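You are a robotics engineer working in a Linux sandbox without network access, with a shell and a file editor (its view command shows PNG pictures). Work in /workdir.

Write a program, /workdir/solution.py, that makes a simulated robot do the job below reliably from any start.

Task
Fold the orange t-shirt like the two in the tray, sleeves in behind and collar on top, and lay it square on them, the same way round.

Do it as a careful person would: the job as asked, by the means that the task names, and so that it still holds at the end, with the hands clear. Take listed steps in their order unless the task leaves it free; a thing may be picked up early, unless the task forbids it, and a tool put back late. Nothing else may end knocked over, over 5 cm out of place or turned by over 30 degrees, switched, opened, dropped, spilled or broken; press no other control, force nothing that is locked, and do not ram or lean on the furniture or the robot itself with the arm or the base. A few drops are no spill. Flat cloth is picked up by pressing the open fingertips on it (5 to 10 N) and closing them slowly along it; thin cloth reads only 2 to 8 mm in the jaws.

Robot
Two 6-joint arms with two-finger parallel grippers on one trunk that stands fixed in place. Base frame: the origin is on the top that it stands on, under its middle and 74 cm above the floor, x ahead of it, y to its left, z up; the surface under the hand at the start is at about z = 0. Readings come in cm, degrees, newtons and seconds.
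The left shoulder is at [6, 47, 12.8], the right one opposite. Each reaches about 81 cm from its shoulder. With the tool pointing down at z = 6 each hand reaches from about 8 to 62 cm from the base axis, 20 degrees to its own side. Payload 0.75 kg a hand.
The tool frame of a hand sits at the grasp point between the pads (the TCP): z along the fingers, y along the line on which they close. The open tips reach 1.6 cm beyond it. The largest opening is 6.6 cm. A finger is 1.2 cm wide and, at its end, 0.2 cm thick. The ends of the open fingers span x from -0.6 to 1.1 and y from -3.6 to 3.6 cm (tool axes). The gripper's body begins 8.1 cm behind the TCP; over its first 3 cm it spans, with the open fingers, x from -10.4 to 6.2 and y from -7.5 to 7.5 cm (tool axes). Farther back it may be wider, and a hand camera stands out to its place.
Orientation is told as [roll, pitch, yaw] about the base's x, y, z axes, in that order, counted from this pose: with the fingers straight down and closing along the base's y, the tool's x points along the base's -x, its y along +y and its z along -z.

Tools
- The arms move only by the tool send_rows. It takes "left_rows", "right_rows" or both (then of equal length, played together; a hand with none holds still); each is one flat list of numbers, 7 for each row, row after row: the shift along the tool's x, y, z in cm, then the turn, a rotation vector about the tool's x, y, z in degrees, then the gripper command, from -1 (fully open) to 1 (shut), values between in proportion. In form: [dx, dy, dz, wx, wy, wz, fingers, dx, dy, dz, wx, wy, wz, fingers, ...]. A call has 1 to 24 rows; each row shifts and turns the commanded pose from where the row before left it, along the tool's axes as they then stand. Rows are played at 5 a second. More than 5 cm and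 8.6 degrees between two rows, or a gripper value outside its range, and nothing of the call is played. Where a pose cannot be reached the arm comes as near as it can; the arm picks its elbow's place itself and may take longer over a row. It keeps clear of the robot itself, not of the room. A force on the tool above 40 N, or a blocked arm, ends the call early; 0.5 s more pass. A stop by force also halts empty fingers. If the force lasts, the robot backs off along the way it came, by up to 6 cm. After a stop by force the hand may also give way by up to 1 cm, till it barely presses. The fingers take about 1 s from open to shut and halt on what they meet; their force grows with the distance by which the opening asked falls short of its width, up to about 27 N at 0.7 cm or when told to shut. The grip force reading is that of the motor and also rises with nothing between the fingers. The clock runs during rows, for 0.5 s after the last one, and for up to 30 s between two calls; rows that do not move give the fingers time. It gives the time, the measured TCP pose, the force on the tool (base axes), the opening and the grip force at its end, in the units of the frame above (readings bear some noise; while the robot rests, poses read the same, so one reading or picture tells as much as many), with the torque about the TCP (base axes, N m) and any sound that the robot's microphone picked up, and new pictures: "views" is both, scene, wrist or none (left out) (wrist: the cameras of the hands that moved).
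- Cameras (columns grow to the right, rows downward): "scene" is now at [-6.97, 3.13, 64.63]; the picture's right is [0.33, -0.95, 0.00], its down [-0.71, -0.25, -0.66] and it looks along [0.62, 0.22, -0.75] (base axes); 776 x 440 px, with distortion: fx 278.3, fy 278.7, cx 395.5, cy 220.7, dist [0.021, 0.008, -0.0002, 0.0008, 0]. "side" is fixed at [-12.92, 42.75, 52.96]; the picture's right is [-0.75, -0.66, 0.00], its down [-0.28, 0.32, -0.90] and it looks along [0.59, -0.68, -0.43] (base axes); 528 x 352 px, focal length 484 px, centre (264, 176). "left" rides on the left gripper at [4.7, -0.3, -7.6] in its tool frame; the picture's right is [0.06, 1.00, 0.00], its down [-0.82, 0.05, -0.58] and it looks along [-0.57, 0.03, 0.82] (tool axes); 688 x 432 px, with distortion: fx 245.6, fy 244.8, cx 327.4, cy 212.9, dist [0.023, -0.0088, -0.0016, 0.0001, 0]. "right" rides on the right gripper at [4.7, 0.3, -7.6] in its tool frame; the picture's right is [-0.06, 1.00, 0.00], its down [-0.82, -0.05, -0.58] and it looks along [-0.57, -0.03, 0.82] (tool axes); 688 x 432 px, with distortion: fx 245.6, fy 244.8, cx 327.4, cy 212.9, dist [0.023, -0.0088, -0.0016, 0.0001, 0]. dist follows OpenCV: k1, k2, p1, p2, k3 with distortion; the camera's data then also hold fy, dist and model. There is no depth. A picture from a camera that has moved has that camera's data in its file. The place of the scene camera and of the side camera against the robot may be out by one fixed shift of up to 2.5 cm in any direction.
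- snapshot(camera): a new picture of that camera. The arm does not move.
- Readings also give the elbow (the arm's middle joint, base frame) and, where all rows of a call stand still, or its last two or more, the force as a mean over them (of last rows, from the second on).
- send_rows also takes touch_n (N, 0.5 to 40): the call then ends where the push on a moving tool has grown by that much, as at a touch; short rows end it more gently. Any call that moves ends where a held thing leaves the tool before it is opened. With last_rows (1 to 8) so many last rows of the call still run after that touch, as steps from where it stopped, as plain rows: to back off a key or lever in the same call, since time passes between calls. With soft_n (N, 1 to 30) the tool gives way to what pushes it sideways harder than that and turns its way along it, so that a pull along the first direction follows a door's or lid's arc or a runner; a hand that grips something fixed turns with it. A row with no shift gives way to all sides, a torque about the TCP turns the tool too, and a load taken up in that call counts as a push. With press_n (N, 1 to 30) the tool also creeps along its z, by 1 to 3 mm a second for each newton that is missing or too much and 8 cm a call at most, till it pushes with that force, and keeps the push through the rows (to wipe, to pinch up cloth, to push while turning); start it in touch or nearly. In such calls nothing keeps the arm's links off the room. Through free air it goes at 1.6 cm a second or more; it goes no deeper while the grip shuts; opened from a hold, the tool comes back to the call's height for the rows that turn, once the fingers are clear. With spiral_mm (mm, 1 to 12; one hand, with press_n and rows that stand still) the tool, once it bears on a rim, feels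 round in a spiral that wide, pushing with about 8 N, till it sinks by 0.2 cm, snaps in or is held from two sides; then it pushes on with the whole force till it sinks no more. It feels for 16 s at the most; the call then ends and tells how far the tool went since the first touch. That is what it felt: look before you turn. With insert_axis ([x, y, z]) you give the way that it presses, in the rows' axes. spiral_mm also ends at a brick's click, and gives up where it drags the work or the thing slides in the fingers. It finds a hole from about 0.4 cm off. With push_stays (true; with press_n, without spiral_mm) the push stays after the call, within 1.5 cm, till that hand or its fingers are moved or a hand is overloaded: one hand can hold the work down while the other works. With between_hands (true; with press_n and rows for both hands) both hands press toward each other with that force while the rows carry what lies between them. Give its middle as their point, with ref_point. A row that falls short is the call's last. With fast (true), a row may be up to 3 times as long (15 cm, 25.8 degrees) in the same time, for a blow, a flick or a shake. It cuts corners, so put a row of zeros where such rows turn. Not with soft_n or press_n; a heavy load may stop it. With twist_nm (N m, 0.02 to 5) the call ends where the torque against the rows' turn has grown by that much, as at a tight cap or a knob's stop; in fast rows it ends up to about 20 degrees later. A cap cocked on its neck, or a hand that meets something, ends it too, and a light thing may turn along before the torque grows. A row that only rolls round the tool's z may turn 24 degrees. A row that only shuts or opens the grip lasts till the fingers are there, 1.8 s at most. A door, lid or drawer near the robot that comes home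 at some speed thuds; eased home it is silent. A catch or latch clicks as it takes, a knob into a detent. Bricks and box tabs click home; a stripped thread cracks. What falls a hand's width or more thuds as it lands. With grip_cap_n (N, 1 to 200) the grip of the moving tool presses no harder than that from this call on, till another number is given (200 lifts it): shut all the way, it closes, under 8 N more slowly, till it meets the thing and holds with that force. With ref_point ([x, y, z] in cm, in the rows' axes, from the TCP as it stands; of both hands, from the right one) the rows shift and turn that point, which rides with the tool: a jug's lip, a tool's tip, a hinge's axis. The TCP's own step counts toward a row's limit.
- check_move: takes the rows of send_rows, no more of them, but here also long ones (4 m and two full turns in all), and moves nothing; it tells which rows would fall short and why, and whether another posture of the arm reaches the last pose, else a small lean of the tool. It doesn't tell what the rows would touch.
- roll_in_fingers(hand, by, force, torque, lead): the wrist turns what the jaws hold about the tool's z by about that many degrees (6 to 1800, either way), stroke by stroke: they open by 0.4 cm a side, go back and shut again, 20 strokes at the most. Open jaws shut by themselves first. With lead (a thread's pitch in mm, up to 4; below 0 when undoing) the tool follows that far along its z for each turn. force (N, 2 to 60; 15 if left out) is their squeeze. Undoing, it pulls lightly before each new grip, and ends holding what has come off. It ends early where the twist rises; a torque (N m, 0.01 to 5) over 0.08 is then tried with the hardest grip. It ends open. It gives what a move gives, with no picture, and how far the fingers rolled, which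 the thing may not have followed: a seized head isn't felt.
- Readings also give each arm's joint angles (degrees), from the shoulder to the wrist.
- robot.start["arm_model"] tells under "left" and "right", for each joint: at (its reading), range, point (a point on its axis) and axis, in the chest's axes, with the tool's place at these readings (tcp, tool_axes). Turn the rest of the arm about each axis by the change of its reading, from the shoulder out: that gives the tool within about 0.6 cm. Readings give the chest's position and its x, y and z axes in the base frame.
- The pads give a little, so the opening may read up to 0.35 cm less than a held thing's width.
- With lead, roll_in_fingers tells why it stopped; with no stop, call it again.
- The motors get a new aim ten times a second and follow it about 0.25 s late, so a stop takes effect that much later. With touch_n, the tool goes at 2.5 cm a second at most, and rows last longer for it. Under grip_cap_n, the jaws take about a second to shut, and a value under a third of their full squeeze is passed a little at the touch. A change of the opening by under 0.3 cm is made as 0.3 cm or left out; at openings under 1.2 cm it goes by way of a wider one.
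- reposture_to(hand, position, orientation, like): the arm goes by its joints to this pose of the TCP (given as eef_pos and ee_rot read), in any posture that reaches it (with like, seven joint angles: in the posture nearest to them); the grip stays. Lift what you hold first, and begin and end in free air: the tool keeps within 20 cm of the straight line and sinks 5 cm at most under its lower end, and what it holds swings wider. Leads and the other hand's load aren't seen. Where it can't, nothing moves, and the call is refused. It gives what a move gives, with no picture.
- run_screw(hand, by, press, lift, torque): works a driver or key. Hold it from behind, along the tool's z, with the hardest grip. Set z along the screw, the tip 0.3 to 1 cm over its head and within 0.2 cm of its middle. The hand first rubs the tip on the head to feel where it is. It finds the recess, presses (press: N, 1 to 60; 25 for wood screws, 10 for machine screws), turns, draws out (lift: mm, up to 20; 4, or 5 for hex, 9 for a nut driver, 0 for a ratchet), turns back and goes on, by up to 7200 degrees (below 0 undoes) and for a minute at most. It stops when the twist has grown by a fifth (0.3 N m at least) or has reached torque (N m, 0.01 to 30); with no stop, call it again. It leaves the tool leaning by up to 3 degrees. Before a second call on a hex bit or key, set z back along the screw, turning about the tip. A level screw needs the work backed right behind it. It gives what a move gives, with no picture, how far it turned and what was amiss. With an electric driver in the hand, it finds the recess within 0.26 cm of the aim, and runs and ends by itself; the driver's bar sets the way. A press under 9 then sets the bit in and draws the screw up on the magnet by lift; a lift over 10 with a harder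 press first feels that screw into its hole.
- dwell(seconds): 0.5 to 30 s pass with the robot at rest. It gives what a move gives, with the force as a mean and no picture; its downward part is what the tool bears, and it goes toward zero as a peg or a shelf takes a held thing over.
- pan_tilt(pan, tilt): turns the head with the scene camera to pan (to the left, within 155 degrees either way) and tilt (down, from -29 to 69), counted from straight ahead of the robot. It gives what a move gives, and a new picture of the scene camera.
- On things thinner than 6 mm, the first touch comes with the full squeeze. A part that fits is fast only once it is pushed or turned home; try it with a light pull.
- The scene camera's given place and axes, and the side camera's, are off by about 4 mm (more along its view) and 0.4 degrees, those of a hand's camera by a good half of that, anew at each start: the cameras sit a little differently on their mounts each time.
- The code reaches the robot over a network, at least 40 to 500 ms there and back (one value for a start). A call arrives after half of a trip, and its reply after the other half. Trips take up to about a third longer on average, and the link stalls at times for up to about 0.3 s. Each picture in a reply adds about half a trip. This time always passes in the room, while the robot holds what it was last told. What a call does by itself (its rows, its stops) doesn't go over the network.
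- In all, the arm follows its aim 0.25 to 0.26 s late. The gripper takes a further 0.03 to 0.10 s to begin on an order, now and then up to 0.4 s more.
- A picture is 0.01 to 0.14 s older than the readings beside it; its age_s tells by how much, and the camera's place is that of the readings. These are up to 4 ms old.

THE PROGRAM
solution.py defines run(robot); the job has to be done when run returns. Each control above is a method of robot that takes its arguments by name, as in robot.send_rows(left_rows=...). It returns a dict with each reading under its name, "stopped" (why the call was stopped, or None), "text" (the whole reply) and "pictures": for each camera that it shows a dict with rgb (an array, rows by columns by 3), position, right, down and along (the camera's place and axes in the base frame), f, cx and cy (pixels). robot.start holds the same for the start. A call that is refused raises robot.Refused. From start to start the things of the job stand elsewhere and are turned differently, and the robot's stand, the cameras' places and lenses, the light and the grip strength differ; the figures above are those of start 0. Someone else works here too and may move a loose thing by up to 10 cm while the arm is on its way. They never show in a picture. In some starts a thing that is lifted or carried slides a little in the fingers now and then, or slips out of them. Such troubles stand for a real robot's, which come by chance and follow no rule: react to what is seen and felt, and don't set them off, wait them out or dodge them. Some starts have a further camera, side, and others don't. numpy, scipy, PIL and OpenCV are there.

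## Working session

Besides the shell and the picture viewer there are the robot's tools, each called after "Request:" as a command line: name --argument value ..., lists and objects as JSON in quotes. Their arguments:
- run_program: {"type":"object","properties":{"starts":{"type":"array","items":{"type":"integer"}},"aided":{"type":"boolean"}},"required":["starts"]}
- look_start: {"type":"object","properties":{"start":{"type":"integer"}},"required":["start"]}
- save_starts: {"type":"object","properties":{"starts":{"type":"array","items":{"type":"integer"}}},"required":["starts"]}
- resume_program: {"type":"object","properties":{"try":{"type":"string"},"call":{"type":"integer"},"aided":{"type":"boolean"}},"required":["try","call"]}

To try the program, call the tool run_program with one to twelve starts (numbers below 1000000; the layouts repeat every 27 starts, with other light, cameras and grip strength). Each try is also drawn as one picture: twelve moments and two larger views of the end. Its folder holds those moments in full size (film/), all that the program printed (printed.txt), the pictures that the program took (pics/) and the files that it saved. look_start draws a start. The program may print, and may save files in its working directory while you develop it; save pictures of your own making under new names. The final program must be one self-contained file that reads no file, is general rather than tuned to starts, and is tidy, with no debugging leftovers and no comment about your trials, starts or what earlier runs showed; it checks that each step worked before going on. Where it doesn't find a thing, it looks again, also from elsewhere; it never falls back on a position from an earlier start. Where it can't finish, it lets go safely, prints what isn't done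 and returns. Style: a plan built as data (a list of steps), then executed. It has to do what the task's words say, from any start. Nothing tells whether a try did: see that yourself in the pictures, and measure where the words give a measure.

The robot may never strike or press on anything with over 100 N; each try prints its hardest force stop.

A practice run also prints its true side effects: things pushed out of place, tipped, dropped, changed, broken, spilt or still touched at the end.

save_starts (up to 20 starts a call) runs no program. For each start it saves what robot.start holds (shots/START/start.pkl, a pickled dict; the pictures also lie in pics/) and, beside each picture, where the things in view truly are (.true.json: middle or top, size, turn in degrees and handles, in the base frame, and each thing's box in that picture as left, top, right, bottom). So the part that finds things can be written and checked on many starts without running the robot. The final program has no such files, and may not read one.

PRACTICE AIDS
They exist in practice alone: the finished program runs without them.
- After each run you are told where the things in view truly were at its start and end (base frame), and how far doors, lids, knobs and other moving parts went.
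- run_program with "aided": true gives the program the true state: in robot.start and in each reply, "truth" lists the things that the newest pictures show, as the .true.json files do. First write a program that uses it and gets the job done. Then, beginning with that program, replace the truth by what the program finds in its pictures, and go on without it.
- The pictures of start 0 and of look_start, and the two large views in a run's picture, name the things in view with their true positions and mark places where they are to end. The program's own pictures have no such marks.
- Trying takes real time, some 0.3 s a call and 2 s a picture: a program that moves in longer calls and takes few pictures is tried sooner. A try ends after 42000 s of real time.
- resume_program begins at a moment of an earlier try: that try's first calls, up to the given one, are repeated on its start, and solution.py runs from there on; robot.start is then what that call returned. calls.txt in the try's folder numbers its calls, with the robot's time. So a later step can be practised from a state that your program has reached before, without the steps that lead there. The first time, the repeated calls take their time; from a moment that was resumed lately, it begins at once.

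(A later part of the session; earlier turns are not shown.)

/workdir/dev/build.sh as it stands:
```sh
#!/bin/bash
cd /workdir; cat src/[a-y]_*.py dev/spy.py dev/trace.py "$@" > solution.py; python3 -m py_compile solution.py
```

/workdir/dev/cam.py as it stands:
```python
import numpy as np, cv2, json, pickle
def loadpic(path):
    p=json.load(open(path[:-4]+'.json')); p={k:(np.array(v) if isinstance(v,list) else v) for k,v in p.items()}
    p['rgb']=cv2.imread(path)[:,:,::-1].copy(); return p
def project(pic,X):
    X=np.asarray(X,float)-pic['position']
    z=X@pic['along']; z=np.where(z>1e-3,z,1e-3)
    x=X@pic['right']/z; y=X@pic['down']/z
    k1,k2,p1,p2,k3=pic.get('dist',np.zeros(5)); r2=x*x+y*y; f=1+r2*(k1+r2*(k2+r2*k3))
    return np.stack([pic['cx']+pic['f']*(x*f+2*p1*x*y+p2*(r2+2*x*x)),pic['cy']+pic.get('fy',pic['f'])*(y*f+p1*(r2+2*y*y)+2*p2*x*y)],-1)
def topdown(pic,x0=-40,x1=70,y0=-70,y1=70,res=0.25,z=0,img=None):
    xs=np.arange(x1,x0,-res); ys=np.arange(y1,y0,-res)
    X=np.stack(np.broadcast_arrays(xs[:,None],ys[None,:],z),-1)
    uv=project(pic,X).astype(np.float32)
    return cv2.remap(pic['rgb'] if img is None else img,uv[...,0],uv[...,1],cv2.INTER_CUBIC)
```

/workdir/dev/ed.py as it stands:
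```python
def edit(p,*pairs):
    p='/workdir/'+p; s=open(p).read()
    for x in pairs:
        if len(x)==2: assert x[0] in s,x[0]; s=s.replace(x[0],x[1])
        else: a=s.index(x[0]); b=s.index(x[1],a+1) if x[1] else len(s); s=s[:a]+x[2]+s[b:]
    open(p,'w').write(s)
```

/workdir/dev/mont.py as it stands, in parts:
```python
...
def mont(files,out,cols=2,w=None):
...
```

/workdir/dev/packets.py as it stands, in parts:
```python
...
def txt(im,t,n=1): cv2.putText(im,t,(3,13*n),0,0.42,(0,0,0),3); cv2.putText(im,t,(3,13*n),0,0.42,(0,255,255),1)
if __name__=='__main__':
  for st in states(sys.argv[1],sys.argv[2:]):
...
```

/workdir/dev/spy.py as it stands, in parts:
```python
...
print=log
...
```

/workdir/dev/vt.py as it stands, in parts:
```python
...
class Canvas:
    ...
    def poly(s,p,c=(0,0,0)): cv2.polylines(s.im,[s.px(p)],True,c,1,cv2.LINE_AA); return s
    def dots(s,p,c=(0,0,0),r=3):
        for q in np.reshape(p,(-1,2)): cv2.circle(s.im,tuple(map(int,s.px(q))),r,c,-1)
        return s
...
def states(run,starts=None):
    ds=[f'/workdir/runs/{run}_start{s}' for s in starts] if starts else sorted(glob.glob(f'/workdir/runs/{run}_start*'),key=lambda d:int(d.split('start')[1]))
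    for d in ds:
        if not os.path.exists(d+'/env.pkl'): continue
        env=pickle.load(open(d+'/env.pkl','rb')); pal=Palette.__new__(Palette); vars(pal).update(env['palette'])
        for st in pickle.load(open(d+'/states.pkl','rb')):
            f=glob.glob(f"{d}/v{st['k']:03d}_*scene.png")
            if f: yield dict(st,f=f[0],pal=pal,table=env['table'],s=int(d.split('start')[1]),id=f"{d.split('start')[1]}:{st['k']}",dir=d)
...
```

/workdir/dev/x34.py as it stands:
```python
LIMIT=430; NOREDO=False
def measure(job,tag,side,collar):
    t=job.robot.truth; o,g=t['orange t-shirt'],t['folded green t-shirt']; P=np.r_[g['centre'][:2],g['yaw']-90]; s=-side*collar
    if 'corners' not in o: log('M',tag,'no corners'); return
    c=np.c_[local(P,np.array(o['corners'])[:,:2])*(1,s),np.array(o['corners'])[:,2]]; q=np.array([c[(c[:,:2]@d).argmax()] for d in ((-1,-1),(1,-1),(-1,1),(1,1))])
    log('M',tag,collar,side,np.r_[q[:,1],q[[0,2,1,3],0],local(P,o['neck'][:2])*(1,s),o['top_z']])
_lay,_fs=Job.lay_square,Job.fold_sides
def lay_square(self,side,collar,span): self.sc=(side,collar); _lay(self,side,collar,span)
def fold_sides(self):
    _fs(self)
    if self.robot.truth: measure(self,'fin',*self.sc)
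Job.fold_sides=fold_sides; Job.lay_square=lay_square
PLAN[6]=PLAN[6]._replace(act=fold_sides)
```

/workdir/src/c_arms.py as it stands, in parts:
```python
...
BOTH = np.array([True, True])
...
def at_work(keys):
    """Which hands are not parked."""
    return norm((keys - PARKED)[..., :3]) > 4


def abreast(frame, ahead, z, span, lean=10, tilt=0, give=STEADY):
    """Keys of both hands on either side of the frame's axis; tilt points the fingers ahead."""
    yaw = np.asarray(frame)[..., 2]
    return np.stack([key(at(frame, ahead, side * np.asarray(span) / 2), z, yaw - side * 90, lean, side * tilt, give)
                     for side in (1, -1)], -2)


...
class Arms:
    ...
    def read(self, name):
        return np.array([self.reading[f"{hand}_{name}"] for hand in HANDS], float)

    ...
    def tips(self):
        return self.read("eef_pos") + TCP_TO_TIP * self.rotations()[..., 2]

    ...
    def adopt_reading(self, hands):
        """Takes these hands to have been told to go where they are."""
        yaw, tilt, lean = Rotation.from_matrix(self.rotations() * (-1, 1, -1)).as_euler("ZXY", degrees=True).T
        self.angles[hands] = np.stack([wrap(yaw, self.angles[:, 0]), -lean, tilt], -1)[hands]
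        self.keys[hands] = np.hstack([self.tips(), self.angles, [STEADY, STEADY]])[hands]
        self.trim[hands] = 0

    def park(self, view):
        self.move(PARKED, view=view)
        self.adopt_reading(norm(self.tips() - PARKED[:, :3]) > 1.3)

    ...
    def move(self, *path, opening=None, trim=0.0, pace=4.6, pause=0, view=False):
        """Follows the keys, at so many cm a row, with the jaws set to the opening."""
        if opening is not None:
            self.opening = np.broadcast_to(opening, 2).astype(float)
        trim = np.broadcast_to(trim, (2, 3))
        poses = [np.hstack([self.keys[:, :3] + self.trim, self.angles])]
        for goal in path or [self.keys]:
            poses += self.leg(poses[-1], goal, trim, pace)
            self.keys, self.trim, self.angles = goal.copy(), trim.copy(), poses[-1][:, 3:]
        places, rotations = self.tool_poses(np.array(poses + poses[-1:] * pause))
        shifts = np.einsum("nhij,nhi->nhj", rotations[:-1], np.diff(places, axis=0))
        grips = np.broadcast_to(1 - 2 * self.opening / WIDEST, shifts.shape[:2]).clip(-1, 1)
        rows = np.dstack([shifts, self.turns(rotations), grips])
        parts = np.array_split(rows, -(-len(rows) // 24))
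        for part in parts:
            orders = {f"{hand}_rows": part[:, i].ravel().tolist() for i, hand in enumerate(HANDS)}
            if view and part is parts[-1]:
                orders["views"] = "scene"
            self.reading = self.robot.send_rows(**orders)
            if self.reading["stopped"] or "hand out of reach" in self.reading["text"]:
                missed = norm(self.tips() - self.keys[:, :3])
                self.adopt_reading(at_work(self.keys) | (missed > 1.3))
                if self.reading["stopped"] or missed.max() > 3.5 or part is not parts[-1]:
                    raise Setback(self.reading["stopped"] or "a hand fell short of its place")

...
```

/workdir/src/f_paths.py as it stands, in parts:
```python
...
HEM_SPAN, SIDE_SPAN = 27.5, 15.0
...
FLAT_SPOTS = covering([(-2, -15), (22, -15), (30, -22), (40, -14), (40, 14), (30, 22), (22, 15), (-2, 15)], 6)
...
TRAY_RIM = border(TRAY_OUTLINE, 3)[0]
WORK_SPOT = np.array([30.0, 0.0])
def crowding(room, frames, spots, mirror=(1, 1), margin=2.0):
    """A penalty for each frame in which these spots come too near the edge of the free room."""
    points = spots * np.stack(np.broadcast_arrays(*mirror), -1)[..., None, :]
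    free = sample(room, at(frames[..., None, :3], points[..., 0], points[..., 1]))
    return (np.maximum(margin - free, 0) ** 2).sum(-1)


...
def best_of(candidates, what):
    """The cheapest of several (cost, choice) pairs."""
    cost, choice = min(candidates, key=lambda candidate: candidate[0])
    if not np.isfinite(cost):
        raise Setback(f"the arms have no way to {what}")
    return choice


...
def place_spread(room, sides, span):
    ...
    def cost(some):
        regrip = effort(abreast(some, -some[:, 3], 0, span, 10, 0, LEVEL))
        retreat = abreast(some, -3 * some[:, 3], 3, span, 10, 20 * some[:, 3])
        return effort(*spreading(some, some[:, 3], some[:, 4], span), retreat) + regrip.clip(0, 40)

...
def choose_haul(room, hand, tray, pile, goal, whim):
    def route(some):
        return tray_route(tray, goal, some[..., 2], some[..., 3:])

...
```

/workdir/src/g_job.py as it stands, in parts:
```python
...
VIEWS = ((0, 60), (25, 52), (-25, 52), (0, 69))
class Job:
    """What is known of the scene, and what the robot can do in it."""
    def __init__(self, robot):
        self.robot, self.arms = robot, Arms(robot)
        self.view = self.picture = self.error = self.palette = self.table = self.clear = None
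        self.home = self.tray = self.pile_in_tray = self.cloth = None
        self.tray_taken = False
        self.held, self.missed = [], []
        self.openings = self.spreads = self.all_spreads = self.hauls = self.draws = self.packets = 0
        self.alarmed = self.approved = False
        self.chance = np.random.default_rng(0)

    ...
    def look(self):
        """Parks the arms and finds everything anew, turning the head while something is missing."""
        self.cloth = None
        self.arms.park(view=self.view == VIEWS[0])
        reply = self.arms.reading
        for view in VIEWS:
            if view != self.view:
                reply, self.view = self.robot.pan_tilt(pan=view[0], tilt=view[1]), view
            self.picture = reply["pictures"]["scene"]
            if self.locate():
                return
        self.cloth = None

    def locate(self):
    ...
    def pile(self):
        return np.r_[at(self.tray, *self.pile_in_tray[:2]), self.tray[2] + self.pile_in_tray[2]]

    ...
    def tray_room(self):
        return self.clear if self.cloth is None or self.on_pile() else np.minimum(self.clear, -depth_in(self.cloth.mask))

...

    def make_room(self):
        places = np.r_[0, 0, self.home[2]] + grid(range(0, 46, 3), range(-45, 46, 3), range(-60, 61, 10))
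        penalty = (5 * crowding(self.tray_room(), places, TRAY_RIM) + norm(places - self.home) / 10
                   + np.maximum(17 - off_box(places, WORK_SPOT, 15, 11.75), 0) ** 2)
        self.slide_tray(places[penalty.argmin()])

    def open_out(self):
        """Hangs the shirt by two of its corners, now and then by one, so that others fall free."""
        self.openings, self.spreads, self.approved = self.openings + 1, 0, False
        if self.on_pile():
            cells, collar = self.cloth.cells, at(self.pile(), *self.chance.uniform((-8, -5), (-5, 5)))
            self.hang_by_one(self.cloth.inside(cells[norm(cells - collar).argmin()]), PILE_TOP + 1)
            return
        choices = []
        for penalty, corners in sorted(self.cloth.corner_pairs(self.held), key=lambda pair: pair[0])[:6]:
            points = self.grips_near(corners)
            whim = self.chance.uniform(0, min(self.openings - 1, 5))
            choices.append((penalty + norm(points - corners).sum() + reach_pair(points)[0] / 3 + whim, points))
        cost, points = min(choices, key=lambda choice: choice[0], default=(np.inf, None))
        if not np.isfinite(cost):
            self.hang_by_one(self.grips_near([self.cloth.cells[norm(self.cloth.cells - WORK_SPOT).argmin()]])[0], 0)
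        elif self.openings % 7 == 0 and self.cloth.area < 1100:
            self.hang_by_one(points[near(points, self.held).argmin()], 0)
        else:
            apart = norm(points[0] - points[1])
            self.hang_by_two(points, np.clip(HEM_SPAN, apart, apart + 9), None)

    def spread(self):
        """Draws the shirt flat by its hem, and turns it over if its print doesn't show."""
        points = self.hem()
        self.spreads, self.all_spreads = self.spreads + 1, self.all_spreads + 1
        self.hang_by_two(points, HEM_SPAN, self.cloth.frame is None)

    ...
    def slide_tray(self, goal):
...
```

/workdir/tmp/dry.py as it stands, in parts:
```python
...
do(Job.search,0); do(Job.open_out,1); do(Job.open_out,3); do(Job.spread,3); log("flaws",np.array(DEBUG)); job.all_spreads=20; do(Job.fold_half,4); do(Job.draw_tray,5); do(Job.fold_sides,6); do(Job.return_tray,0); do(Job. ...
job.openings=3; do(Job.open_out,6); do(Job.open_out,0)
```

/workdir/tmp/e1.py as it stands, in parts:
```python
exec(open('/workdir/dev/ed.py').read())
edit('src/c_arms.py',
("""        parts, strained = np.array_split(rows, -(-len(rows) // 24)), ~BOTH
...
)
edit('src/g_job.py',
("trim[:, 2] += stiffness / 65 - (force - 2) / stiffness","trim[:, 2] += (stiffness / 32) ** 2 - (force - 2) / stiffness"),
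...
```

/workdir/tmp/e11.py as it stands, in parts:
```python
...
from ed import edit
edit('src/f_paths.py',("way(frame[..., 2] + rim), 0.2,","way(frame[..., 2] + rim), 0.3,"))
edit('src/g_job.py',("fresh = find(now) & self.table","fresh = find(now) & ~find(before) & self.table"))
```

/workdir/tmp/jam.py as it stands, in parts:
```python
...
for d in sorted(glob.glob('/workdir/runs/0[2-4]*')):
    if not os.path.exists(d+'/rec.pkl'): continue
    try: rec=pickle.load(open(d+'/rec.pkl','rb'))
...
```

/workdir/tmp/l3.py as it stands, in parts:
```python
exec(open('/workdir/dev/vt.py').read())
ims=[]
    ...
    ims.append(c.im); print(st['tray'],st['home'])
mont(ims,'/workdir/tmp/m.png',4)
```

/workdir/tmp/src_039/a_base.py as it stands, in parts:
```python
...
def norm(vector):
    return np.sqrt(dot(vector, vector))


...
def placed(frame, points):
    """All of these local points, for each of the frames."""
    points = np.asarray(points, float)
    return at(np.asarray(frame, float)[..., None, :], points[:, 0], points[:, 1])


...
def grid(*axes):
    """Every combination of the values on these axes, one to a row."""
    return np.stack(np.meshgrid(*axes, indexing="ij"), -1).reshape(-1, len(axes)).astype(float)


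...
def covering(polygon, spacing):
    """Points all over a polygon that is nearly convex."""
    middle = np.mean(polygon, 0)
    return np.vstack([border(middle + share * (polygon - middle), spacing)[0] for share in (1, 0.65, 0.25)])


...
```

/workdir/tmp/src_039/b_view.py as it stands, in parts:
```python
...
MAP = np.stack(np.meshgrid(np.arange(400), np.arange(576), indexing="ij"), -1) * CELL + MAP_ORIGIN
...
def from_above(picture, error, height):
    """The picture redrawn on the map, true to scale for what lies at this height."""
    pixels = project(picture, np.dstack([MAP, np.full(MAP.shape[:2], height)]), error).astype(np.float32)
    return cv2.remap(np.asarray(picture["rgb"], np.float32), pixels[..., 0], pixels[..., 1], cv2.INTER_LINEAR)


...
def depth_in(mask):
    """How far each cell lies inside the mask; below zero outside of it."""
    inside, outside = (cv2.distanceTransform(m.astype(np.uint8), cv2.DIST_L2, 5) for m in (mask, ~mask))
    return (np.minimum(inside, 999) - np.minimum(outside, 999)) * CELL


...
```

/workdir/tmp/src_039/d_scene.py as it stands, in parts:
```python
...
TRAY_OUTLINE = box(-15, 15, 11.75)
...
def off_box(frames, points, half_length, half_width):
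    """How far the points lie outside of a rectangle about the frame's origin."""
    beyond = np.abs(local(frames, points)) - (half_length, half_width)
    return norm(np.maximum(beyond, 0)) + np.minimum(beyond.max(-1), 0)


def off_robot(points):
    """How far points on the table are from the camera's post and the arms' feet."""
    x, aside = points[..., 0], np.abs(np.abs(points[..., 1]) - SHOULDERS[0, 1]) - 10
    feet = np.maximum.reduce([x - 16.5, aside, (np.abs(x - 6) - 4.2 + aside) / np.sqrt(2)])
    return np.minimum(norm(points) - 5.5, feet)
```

```bash
cd /workdir; cat > tmp/e2.py <<'E'
exec(open('/workdir/dev/ed.py').read())
edit('src/c_arms.py',
("""                missed = norm(self.tips() - self.keys[:, :3])
                self.adopt_reading(at_work(self.keys) | (missed > 1.3))
                if self.reading["stopped"] or missed.max() > 3.5 or part is not parts[-1]:
""","""                arrived = part is parts[-1] and norm(self.tips() - self.keys[:, :3]).max() < 3.5
                self.adopt_reading(BOTH)
                if self.reading["stopped"] or not arrived:
"""))
edit('src/f_paths.py',("retreat = abreast(some, -3 * some[:, 3], 3, span","retreat = abreast(some, -3 * some[:, 3], 8, span"))
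E
python3 tmp/e2.py; cat dev/dry.py; cat > tmp/park.py <<'E'
exec(open('/workdir/dev/vt.py').read())
np.set_printoptions(precision=1,suppress=True,linewidth=200)
class Stop(Exception): pass
def mkjob(st):
    rec=pickle.load(open(st['dir']+'/rec.pkl','rb'))
    class R: start=rec[0][2]
    j=Job(R)
    for k in ('error','tray','home','pile_in_tray','held','spreads','openings','tray_taken'): setattr(j,k,st[k])
    j.palette,j.table=st['pal'],st['table']; j.clear=np.minimum(depth_in(j.table),off_robot(MAP)); j.picture=loadpic(st['f']); j.locate(); return j
if __name__=='__main__':
  ims=[]
  for run in ('042','038'):
    prev=None
    for st in states(run):
        if st['act'] in sys.argv[1].split(',') and prev is not None and prev['s']==st['s']:
            j=mkjob(prev); out={}
            def slide(goal):
                hauls=[choose_haul(j.tray_room(),hand,j.tray,j.pile(),goal,lambda n:np.zeros(n)) for hand in (0,1)]
                cost,(route,keys)=min(hauls,key=lambda h:h[0]); h=int(at_work(keys[0]).argmax())
                c=Canvas(from_above(j.picture,j.error,.7),-20,62,-50,50,2.6,f"{prev['id']} {st['act'][:4]} h{h} {cost:.0f}").poly(placed(route[5],TRAY_OUTLINE),(255,0,0)).poly(placed(goal,TRAY_OUTLINE),(0,0,255)).dots([k[h,:2] for k in keys],(0,0,0),1)
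                ims.append(c.im); print(prev['id'],st['act'],j.tray,goal,'was',st['tray'],round(cost,1))
            j.slide_tray=slide
            try: getattr(j,st['act'])()
            except Exception as e: print(prev['id'],st['act'],'EXC',repr(e))
        prev=st
  mont(ims,'/workdir/tmp/m.png',7)
E
python3 tmp/park.py make_room
```

```text
# usage: dry.py 032_start65 : runs solution.py against the pictures of an earlier try
import sys,glob; sys.path.insert(0,'/workdir/dev')
exec(open('/workdir/solution.py').read())
from fake import Fake
from cam import loadpic
measure=lambda *a:None
for src in sys.argv[1:]:
    d='/workdir/runs/'+src; seq=[sorted(glob.glob(f"{d}/v{st['k']:03d}_*scene.png"))[0] for st in pickle.load(open(d+'/states.pkl','rb'))]
    class F(Fake):
        def out(s,cam=None):
            r=Fake.out(s,cam); r['pictures']={'scene':s.pic}; r['left_gripper_width']=r['right_gripper_width']=.3; r['left_wrist_force']=r['right_wrist_force']=[0,0,20]; return r
    f=F(int(src.split('start')[1])%27,lambda s:None); _look=Job.look
    def look(job):
        if not seq: raise TimeUp
        f.pic=loadpic(seq.pop(0)); _look(job)
    Job.look=look
    def attempt(job,act,name):
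        t=time.time(); t0=f.t; _attempt(job,act,name); log(act.__name__,f'cpu {time.time()-t:.1f} sim {f.t-t0:.0f}',[int(bool(s.holds(job))) for s in PLAN],job.tray)
    try: _run(f)
    except TimeUp: pass
    Job.look=_look
132:51 make_room [31.6 22.  58.8] [36.  42.  14.3] was [36.8 39.4 17.1] 12.0
134:116 make_room [  17.9  -17.6 -133.1] [ 33.  -30.  177.2] was [  18.2  -18.3 -135. ] 12.1
134:124 make_room [  18.2  -18.3 -135. ] [ 33.  -30.  177.2] was [  32.8  -29.2 -180.5] 12.4
138:2 make_room [ 27.7   7.8 -57.5] [  0.    6.  -77.5] was [  6.7  18.4 -28.5] 7290.0
98:58 make_room [35.5 21.1 66. ] [39.  33.   5.3] was [39.2 29.  13.4] 9.1
100:80 make_room [32.  21.  63.4] [39.  36.  -1.8] was [39.5 35.4  3.6] 9.0
101:81 make_room [31.5 21.9 60.8] [ 36.   36.  -10.8] was [36.  36.6 -8.6] 9.0
103:55 make_room [31.2 22.2 59. ] [39.  33.   8.8] was [39.7 31.4  9.1] 9.0
103:146 make_room [33.9 22.7 56.7] [39.  33.   8.8] was [38.9 31.4  9.7] 9.0
105:99 make_room [31.7 22.1 59.7] [39.  42.  14.4] was [39.  40.  14.4] 9.0
106:68 make_room [ 26.4  24.6 -97.3] [36.  45.  -0.5] was [35.9 43.1 -0. ] 15.1
107:89 make_room [  22.2  -22.4 -117.8] [ 33.  -30.  177.2] was [  35.4  -29.7 -171.6] 7.1
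107:168 make_room [ 34.8 -23.3 119. ] [ 33.  -30.  177.2] was [ 33.2 -31.1 171. ] 1.7
111:2 make_room [ 27.9   8.1 -57.4] [  0.    6.  -77.4] was [  6.8  18.6 -28.5] 7239.2
```

View /workdir/tmp/m.png

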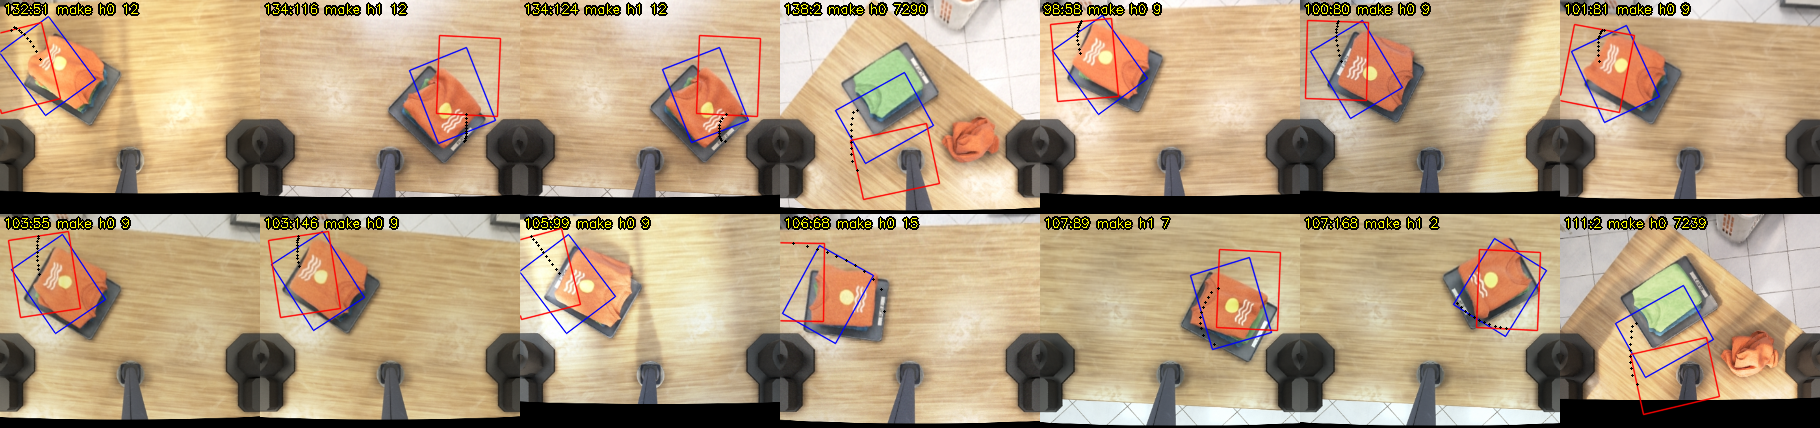

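```bash
cd /workdir; cat > tmp/e3.py <<'E'
exec(open('/workdir/dev/ed.py').read())
edit('src/g_job.py',
("""        penalty = (5 * crowding(self.tray_room(), places, TRAY_RIM) + norm(places - self.home) / 10
                   + np.maximum(17 - off_box(places, WORK_SPOT, 15, 11.75), 0) ** 2)
""","""        penalty = (5 * crowding(self.tray_room(), places, covering(TRAY_OUTLINE, 3)) + norm(places - self.home) / 10
                   + np.maximum(17 - off_box(places, WORK_SPOT, 15, 11.75), 0) ** 2)
"""))
E
python3 tmp/e3.py; python3 tmp/park.py make_room | grep -E "^(138|111)"; python3 tmp/park.py draw_tray,return_tray
```

```text
138:2 make_room [ 27.7   7.8 -57.5] [  3.   21.  -27.5] was [  6.7  18.4 -28.5] 13.4
111:2 make_room [ 27.9   8.1 -57.4] [  3.   21.  -27.4] was [  6.8  18.6 -28.5] 15.5
22:26 draw_tray [38.5 32.5  8.7] [34. 22. 60.] was [33.8 22.4 57.7] 9.6
22:56 return_tray [33.5 22.3 57.8] [38.5 32.5  8.7] was [38.4 32.3  8.1] 9.0
108:28 draw_tray [36.  38.5 -4.8] [31. 22. 60.] was [31.6 21.6 60.3] 9.7
108:54 return_tray [31.7 21.6 60.4] [36.  38.5 -4.8] was [35.9 37.5 -1.8] 9.0
110:28 draw_tray [36.5 29.9 -1.1] [34. 22. 60.] was [35.1 21.  65.5] 8.7
110:68 return_tray [35.3 21.1 65.3] [36.5 29.9 -1.1] was [36.3 28.9  5.4] 9.0
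112:27 draw_tray [33.7 36.8  9.1] [31. 22. 70.] was [28.  22.  68.8] 83.1
112:58 return_tray [28.  22.  68.9] [34.4 36.8  9.1] was [34.2 36.5 10.3] 17.9
113:35 draw_tray [40.6 43.9 -1.1] [  34.   26. -100.] was [ 34.   26.  -98.3] 0.8
113:64 return_tray [ 34.   26.  -98.2] [40.6 43.9 -1.1] was [40.4 43.9 -2.8] 2.7
115:34 draw_tray [36.7 44.4  8.4] [31. 22. 60.] was [31.8 22.  61.4] 11.4
115:64 return_tray [31.7 22.1 61.7] [36.7 44.4  8.4] was [36.5 42.9 11.2] 13.1
127:26 draw_tray [38.3 36.1 -2.4] [34. 22. 70.] was [34.8 20.9 72.2] 9.2
127:55 return_tray [34.8 20.7 72. ] [38.3 36.1 -2.4] was [38.5 34.9  3.6] 9.0
131:26 draw_tray [ 33.5  32.4 -17.6] [ 25.  22. -80.] was [ 22.8  21.4 -71.5] 4.0
131:64 return_tray [ 22.7  21.6 -70.7] [ 33.5  32.4 -17.6] was [ 33.1  31.5 -13.3] 7.9
132:26 draw_tray [37.2 41.1 14.3] [31. 22. 60.] was [31.3 22.  59. ] 10.3
132:127 draw_tray [36.7 39.2 16.8] [31. 22. 60.] was [31.6 22.2 59.4] 10.0
132:166 return_tray [31.9 22.2 58.9] [37.2 41.1 14.3] was [37.3 41.1 15.2] 9.4
134:86 draw_tray [  7.3 -23.5 177.2] [  22.  -18. -100.] was [  17.8  -17.3 -132.1] 19.4
95:26 draw_tray [30.4 31.4 16.2] [31. 22. 70.] was [30.9 22.  68.5] 51.2
95:55 return_tray [30.9 22.1 68.7] [30.9 30.9 16.2] was [30.9 30.3 17.3] 10.8
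96:27 draw_tray [30.3 29.7 -7.7] [ 25.  22. -80.] was [ 24.8  22.2 -76.7] 70.3
96:51 return_tray [ 24.7  22.3 -76.6] [31.  29.7 -7.7] was [31.  29.7 -9.5] 6.0
98:28 draw_tray [39.3 31.7  5.3] [34. 22. 60.] was [35.6 21.2 65.8] 9.1
100:34 draw_tray [39.  36.2 -1.8] [31. 22. 60.] was [32.2 20.8 62.8] 9.1
101:55 draw_tray [ 35.6  37.2 -10.8] [31. 22. 60.] was [31.6 22.  60.6] 9.5
103:26 draw_tray [38.6 32.4  8.8] [31. 22. 60.] was [31.1 22.2 58.9] 8.0
103:106 draw_tray [39.8 31.3  8.6] [34. 22. 60.] was [33.8 22.7 57.1] 9.7
104:27 draw_tray [ 33.1  32.2 -17.6] [ 25.  22. -80.] was [ 22.8  21.8 -71. ] 3.6
104:59 return_tray [ 22.7  21.8 -70.7] [ 33.1  32.2 -17.6] was [ 32.7  31.3 -13.7] 7.5
104:160 draw_tray [ 32.9  31.3 -13.8] [31. 22. 60.] was [31.  22.  58.7] 9.9
105:55 draw_tray [37.8 41.3 14.4] [31. 22. 60.] was [31.9 22.  59.5] 10.2
106:26 draw_tray [33.7 45.  -0.5] [  28.   26. -100.] was [ 26.5  24.5 -97.4] 5.0
106:155 draw_tray [36.1 43.1  0. ] [31. 22. 60.] was [32.  21.8 61.3] 11.3
107:36 draw_tray [  7.2 -23.4 177.2] [  22.  -18. -100.] was [  7.2 -23.4 177.2] 20.1
107:41 draw_tray [  7.2 -23.4 177.2] [  22.  -18. -100.] was [  23.1  -17.3 -132.1] 20.3
107:48 draw_tray [  23.1  -17.3 -132.1] [  22.  -18. -100.] was [  22.1  -21.9 -117.4] 10.5
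107:132 draw_tray [  35.6  -29.8 -171.5] [ 31. -22. 120.] was [ 34.9 -23.2 119. ] 4.8
111:61 draw_tray [  3.1  19.2 -36.3] [22. 22. 60.] was [  3.1  19.2 -36.3] 167.5
111:66 draw_tray [  3.1  19.2 -36.3] [22. 22. 60.] was [20.5 22.4 51.9] 166.0
111:100 return_tray [20.5 22.4 51.9] [ 27.9   8.1 -57.4] was [20.5 22.4 51.9] 9.0
111:103 return_tray [20.4 22.4 51.9] [ 27.9   8.1 -57.4] was [20.5 22.4 51.9] 9.0
111:106 return_tray [20.4 22.4 51.9] [ 27.9   8.1 -57.4] was [20.5 22.4 51.9] 9.0
111:109 return_tray [20.4 22.4 51.9] [ 27.9   8.1 -57.4] was [20.5 22.4 51.9] 9.0
111:112 return_tray [20.4 22.4 51.8] [ 27.9   8.1 -57.4] was [20.5 22.4 51.9] 9.0
111:115 return_tray [20.4 22.5 51.9] [ 27.9   8.1 -57.4] was [20.5 22.4 51.9] 9.0
121:82 draw_tray [13.8 22.9 44.9] [22. 14. 70.] was [22.  14.2 57.4] 44.4
121:113 return_tray [22.3 14.1 57.1] [14.3 22.4 44.9] was [14.7 22.3 45.1] 10.2
```

View /workdir/tmp/m.png

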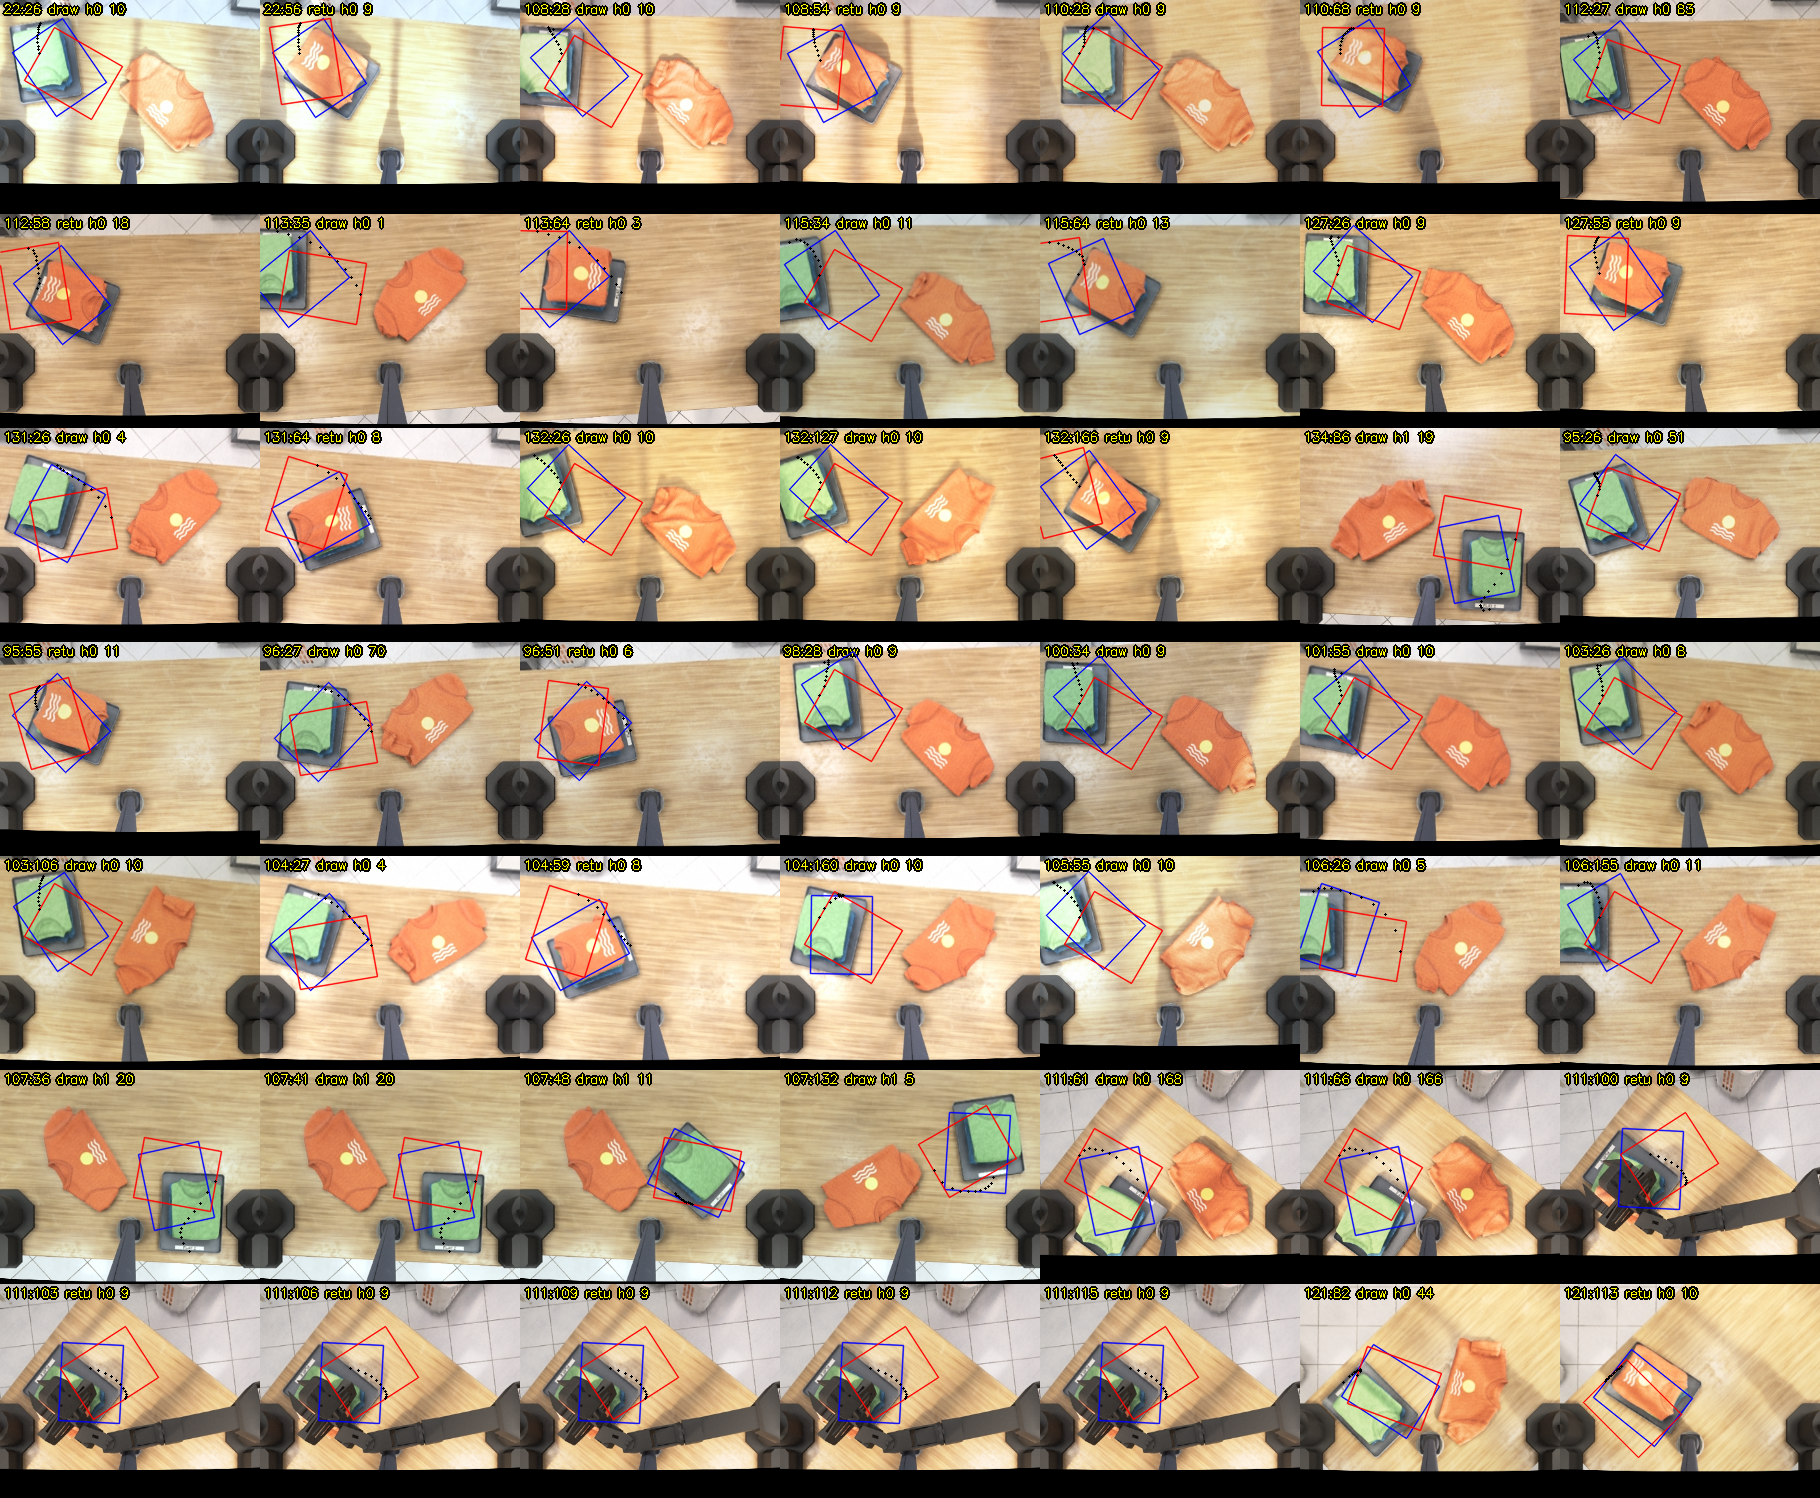

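```bash
cd /workdir; cat > tmp/e4.py <<'E'
exec(open('/workdir/dev/ed.py').read())
edit('src/g_job.py',
("    def make_room(self):","    def open_out(self):",'''    def make_room(self):
        """Slides the tray off the part of the table where the shirt is best spread."""
        shirt = placed(best_of([place_spread(self.clear, [1], HEM_SPAN)], "spread the shirt"), FLAT_SPOTS)
        places = np.r_[0, 0, self.home[2]] + grid(range(-3, 46, 3), range(-45, 46, 3), range(-60, 61, 10))
        penalty = (5 * crowding(self.tray_room(), places, covering(TRAY_OUTLINE, 3)) + norm(places - self.home) / 4
                   + np.maximum(4 - off_box(places[:, None], shirt, 15, 11.75).min(-1), 0) ** 2 / 3
                   + 5 * np.maximum(15 - off_box(places, WORK_SPOT, 15, 11.75), 0) ** 2)
        self.slide_tray(places[penalty.argmin()])

'''))
E
python3 tmp/e4.py; python3 tmp/park.py make_room
```

```text
132:51 make_room [31.6 22.  58.8] [36.  42.  14.3] was [36.8 39.4 17.1] 12.0
134:116 make_room [  17.9  -17.6 -133.1] [ 33.  -39.  187.2] was [  18.2  -18.3 -135. ] 25.8
134:124 make_room [  18.2  -18.3 -135. ] [ 33.  -39.  187.2] was [  32.8  -29.2 -180.5] 19.0
138:2 make_room [ 27.7   7.8 -57.5] [ -3.   24.  -27.5] was [  6.7  18.4 -28.5] 17.7
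98:58 make_room [35.5 21.1 66. ] [39.  39.   5.3] was [39.2 29.  13.4] 9.6
100:80 make_room [32.  21.  63.4] [39.  39.  -1.8] was [39.5 35.4  3.6] 9.0
101:81 make_room [31.5 21.9 60.8] [ 36.   39.  -10.8] was [36.  36.6 -8.6] 9.8
103:55 make_room [31.2 22.2 59. ] [39.  39.   8.8] was [39.7 31.4  9.1] 9.0
103:146 make_room [33.9 22.7 56.7] [39.  39.   8.8] was [38.9 31.4  9.7] 9.0
105:99 make_room [31.7 22.1 59.7] [39.  42.  14.4] was [39.  40.  14.4] 9.0
106:68 make_room [ 26.4  24.6 -97.3] [36.  45.  -0.5] was [35.9 43.1 -0. ] 15.1
107:89 make_room [  22.2  -22.4 -117.8] [ 36.  -39.  177.2] was [  35.4  -29.7 -171.6] 9.5
107:168 make_room [ 34.8 -23.3 119. ] [ 36.  -39.  177.2] was [ 33.2 -31.1 171. ] 6.0
111:2 make_room [ 27.9   8.1 -57.4] [ -3.   24.  -27.4] was [  6.8  18.6 -28.5] 17.7
```

View /workdir/tmp/m.png

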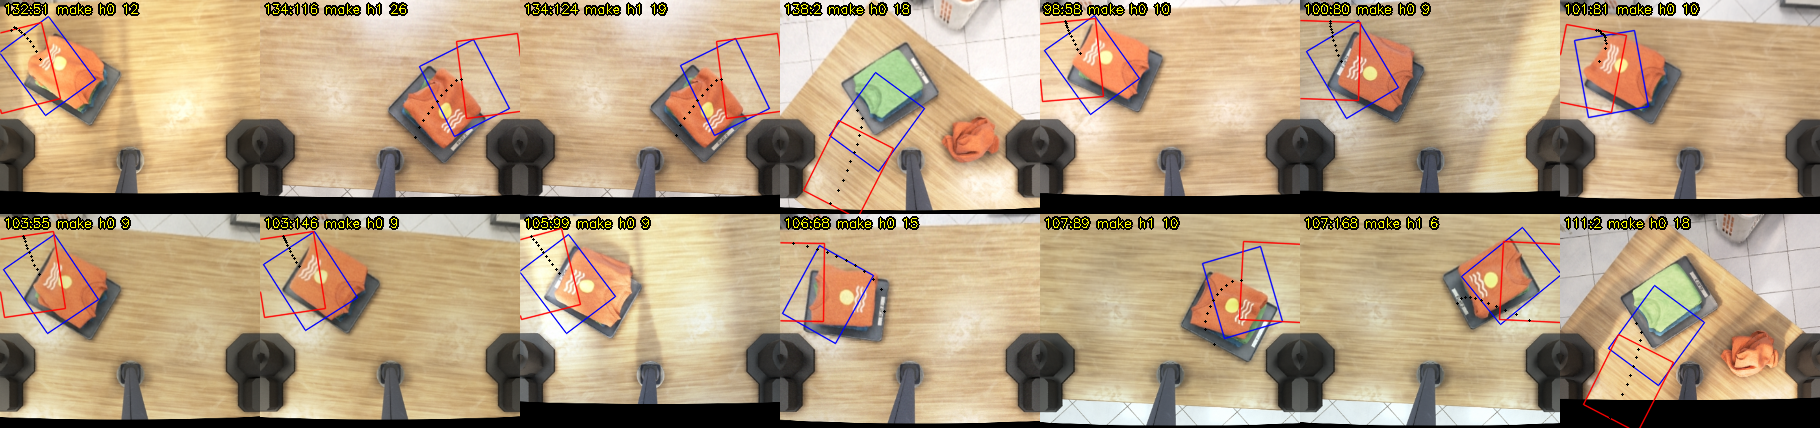

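```bash
cd /workdir; cat > tmp/e5.py <<'E'
exec(open('/workdir/dev/ed.py').read())
edit('src/g_job.py',
("""        self.arms.park(view=self.view == VIEWS[0])
        reply = self.arms.reading
        for view in VIEWS:
""","""        views = VIEWS if self.tray is None or self.tray[0] > 10 else VIEWS[::-1]
        self.arms.park(view=self.view == views[0])
        reply = self.arms.reading
        for view in views:
"""))
edit('src/d_scene.py',
("""    return np.minimum(norm(points) - 5.5, feet)""","""    heels = np.maximum(x, aside + 4.4)
    return np.minimum.reduce([norm(points) - 5.5, feet, heels])"""))
E
python3 tmp/e5.py; python3 tmp/park.py make_room | grep -E "^(138|111)"; cat dev/sum.py; cat dev/judge.py; cat dev/packets.py
```

```text
138:2 make_room [ 27.7   7.8 -57.5] [ -3.   24.  -17.5] was [  6.7  18.4 -28.5] 15.8
111:2 make_room [ 27.9   8.1 -57.4] [ -3.   24.  -17.4] was [  6.8  18.6 -28.5] 16.0
# usage: sum.py RUN : one line for each start
exec(open('/workdir/dev/vt.py').read())
import re,collections
L=dict(search='',open_out='o',spread='s',fold_half='H',draw_tray='t',fold_sides='Z',return_tray='r',make_room='m',smooth='p',square_up='q',unfold='u')
for d in sorted(glob.glob(f'/workdir/runs/{sys.argv[1]}_start*'),key=lambda d:int(d.split('start')[1])):
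    S=pickle.load(open(d+'/states.pkl','rb')); t=open(d+'/log.txt').read()
    sb=collections.Counter(re.sub(r'Setback while trying to (\w+ \w+ \w+).*?: ',r'\1: ',l)[:100] for l in t.split('\n') if l.startswith('Setback') or 'Error' in l)
    print(d.split('start')[1],''.join(L.get(s['act'],'?') for s in S),round(S[-1]['t']),t.strip().split('\n')[-1][:22],dict(sb) or '')
    for s in S:
        if s.get('on_pile') and s['act'] in ('fold_sides','smooth','square_up') and s['truth']:
            o,g=s['truth']['orange t-shirt'],s['truth']['folded green t-shirt']; P=np.r_[g['centre'][:2],g['yaw']-90]; e=local(P,s['edge'])
            print('     ',s['k'],s['laid'],'c',local(P,o['centre'][:2]).round(1),'neck',local(P,o['neck'][:2]).round(1),'top',o['top_z'],'edge',e.min(0).round(1),e.max(0).round(1))
# usage: judge.py RUN..: the present checks on the pictures of earlier tries
exec(open('/workdir/dev/vt.py').read())
np.set_printoptions(precision=1,suppress=True,sign=' ',floatmode='fixed',linewidth=200)
for run in sys.argv[1:]:
  for st in states(run):
    p=None
    if 0:
        c=find_cloth(loadpic(st['f']),st['error'],st['pal'],st['table'])
        if st['halved']: F=st['halved'][0]; print(st['id'],'half',np.array(c.neck(np.r_[at(F,11),F[2]])),local(F,st['truth']['orange t-shirt']['neck'][:2]) if st['truth'] else '',c.halved() is not None)
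    if st.get('on_pile'):
        c=find_packet(loadpic(st['f']),st['error'],st['pal'],st['tray']); P=np.r_[at(st['tray'],*st['pile_in_tray'][:2]),st['tray'][2]+st['pile_in_tray'][2]]; DEBUG[:]=[]
        print('   ',st['id'],st['act'][:4],round(c.untidiness(P),2),c.frame is not None and local(P,at(c.frame,SUN_V)),np.array(DEBUG))
# usage: packets.py RUN [starts]: the packets in the pile's true frame
exec(open('/workdir/dev/vt.py').read())
ims=[]
def framed(pic,err,P,z,half=(17,16),ppc=9):
    V,U=np.meshgrid(np.arange(-half[0],half[0],1/ppc),np.arange(-half[1],half[1],1/ppc),indexing='ij')
    px=project(pic,np.dstack([at(P,V,U),np.full(V.shape,z)]),err).astype(np.float32)
    im=np.ascontiguousarray(cv2.remap(np.asarray(pic['rgb']),px[...,0],px[...,1],cv2.INTER_CUBIC)[...,::-1])
    f=lambda l:((np.asarray(l)[...,::-1]+half[::-1])*ppc).round().astype(np.int32)
    return im,f
def txt(im,t,n=1): cv2.putText(im,t,(3,13*n),0,0.42,(0,0,0),3); cv2.putText(im,t,(3,13*n),0,0.42,(0,255,255),1)
if __name__=='__main__':
  for st in states(sys.argv[1],sys.argv[2:]):
    if not st.get('on_pile') or st['act']=='open_out': continue
    t=st['truth']; g=t.get('folded green t-shirt')
    P=np.r_[g['centre'][:2],g['yaw']-90] if g else np.r_[at(st['tray'],*st['pile_in_tray'][:2]),st['tray'][2]+st['pile_in_tray'][2]]
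    im,f=framed(loadpic(st['f']),st['error'],P,5.9)
    cv2.polylines(im,[f(box(-11.45,11.45,9.45))],True,(255,255,255),1); cv2.polylines(im,[f(local(P,st['edge']))],True,(255,0,0),1)
    B=np.r_[at(st['tray'],*st['pile_in_tray'][:2]),st['tray'][2]+st['pile_in_tray'][2]]
    txt(im,f"{st['id']} {st['act']} {st['laid']}"); 
    if g:
        o=t['orange t-shirt']; cv2.circle(im,tuple(map(int,f(local(P,o['neck'][:2])))),3,(0,0,0),-1)
        txt(im,f"pile err {local(P,B[:2]).round(1)} {wrap(B[2]-P[2]):.0f}",2)
        if 'corners' in o: cv2.polylines(im,[f(local(P,np.array(o['corners'])[:,:2]))],True,(0,0,0),1)
    ims.append(im)
  mont(ims,'/workdir/tmp/m.png',6); print(len(ims))
```

```bash
cd /workdir; sed -i 's/^LIMIT=430/LIMIT=620/' dev/x34.py; dev/build.sh dev/x34.py; rm -rf tmp/src_043; cp -r src tmp/src_043; python3 dev/dry.py 042_start108 042_start134 2>&1 | cut -c1-160 | tail -50
```

```text
search cpu 0.8 sim 3 [1, 1, 0, 0, 0, 0, 0, 0] [36.0, 38.5, -4.8]
open_out cpu 1.8 sim 19 [1, 1, 1, 0, 0, 0, 0, 0] [36.0, 38.5, -4.8]
spread cpu 1.8 sim 19 [1, 1, 1, 1, 0, 0, 0, 0] [36.0, 38.5, -4.8]
fold_half cpu 3.0 sim 19 [1, 1, 0, 0, 1, 0, 0, 0] [36.0, 38.5, -4.8]
draw_tray cpu 2.1 sim 18 [1, 0, 0, 0, 1, 1, 0, 0] [31.6, 21.6, 60.3]
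Setback while trying to fold the sleeves in behind and lay the shirt on the pile: the shirt doesn't show on the pile
fold_sides cpu 2.1 sim 25 [1, 0, 0, 0, 0, 0, 1, 0] [31.7, 21.6, 60.4]
return_tray cpu 2.7 sim 12 [1, 1, 0, 0, 0, 0, 1, 1] [35.9, 37.5, -1.8]
The shirt lies folded on the pile, and the tray is in its place.
search cpu 0.7 sim 3 [1, 1, 0, 0, 0, 0, 0, 0] [7.3, -23.5, 177.2]
open_out cpu 2.0 sim 22 [1, 1, 0, 0, 0, 0, 0, 0] [7.3, -23.5, 177.2]
open_out cpu 2.4 sim 21 [1, 1, 0, 0, 0, 0, 0, 0] [7.3, -23.5, 177.2]
open_out cpu 1.8 sim 21 [1, 1, 0, 0, 0, 0, 0, 0] [7.3, -23.5, 177.2]
open_out cpu 1.9 sim 21 [1, 1, 0, 0, 0, 0, 0, 0] [7.3, -23.5, 177.2]
open_out cpu 2.0 sim 21 [1, 1, 1, 0, 0, 0, 0, 0] [7.3, -23.5, 177.0]
spread cpu 2.6 sim 23 [1, 1, 0, 0, 0, 0, 0, 0] [7.3, -23.5, 177.2]
open_out cpu 2.2 sim 21 [1, 1, 0, 0, 0, 0, 0, 0] [7.3, -23.5, 177.2]
open_out cpu 1.6 sim 19 [1, 1, 0, 0, 0, 0, 0, 0] [7.3, -23.5, 177.2]
open_out cpu 1.8 sim 22 [1, 1, 1, 0, 0, 0, 0, 0] [7.3, -23.5, 177.2]
spread cpu 2.5 sim 20 [1, 1, 1, 1, 0, 0, 0, 0] [7.3, -23.5, 177.2]
fold_half cpu 3.1 sim 19 [1, 1, 0, 0, 1, 0, 0, 0] [7.3, -23.5, 177.2]
draw_tray cpu 2.0 sim 17 [1, 0, 0, 0, 1, 1, 0, 0] [17.8, -17.3, -132.1]
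Setback while trying to fold the sleeves in behind and lay the shirt on the pile: the shirt doesn't show on the pile
fold_sides cpu 2.2 sim 26 [1, 0, 0, 0, 0, 0, 0, 0] [17.9, -17.6, -133.2]
make_room cpu 3.2 sim 19 [1, 0, 0, 0, 0, 0, 0, 0] [22.4, -22.6, -135.6]
make_room cpu 3.1 sim 13 [1, 1, 0, 0, 0, 0, 0, 0] [32.8, -29.2, -180.6]
open_out cpu 1.8 sim 19 [1, 1, 0, 0, 0, 0, 0, 0] [32.7, -29.3, 179.1]
open_out cpu 1.8 sim 20 [1, 1, 0, 0, 0, 0, 0, 0] [32.7, -29.3, 179.1]
open_out cpu 1.8 sim 20 [1, 1, 1, 0, 0, 0, 0, 0] [32.7, -29.3, 179.1]
spread cpu 1.6 sim 21 [1, 1, 0, 0, 0, 0, 0, 0] [32.7, -29.3, 179.2]
open_out cpu 1.8 sim 22 [1, 1, 1, 0, 0, 0, 0, 0] [32.7, -29.3, 179.0]
```

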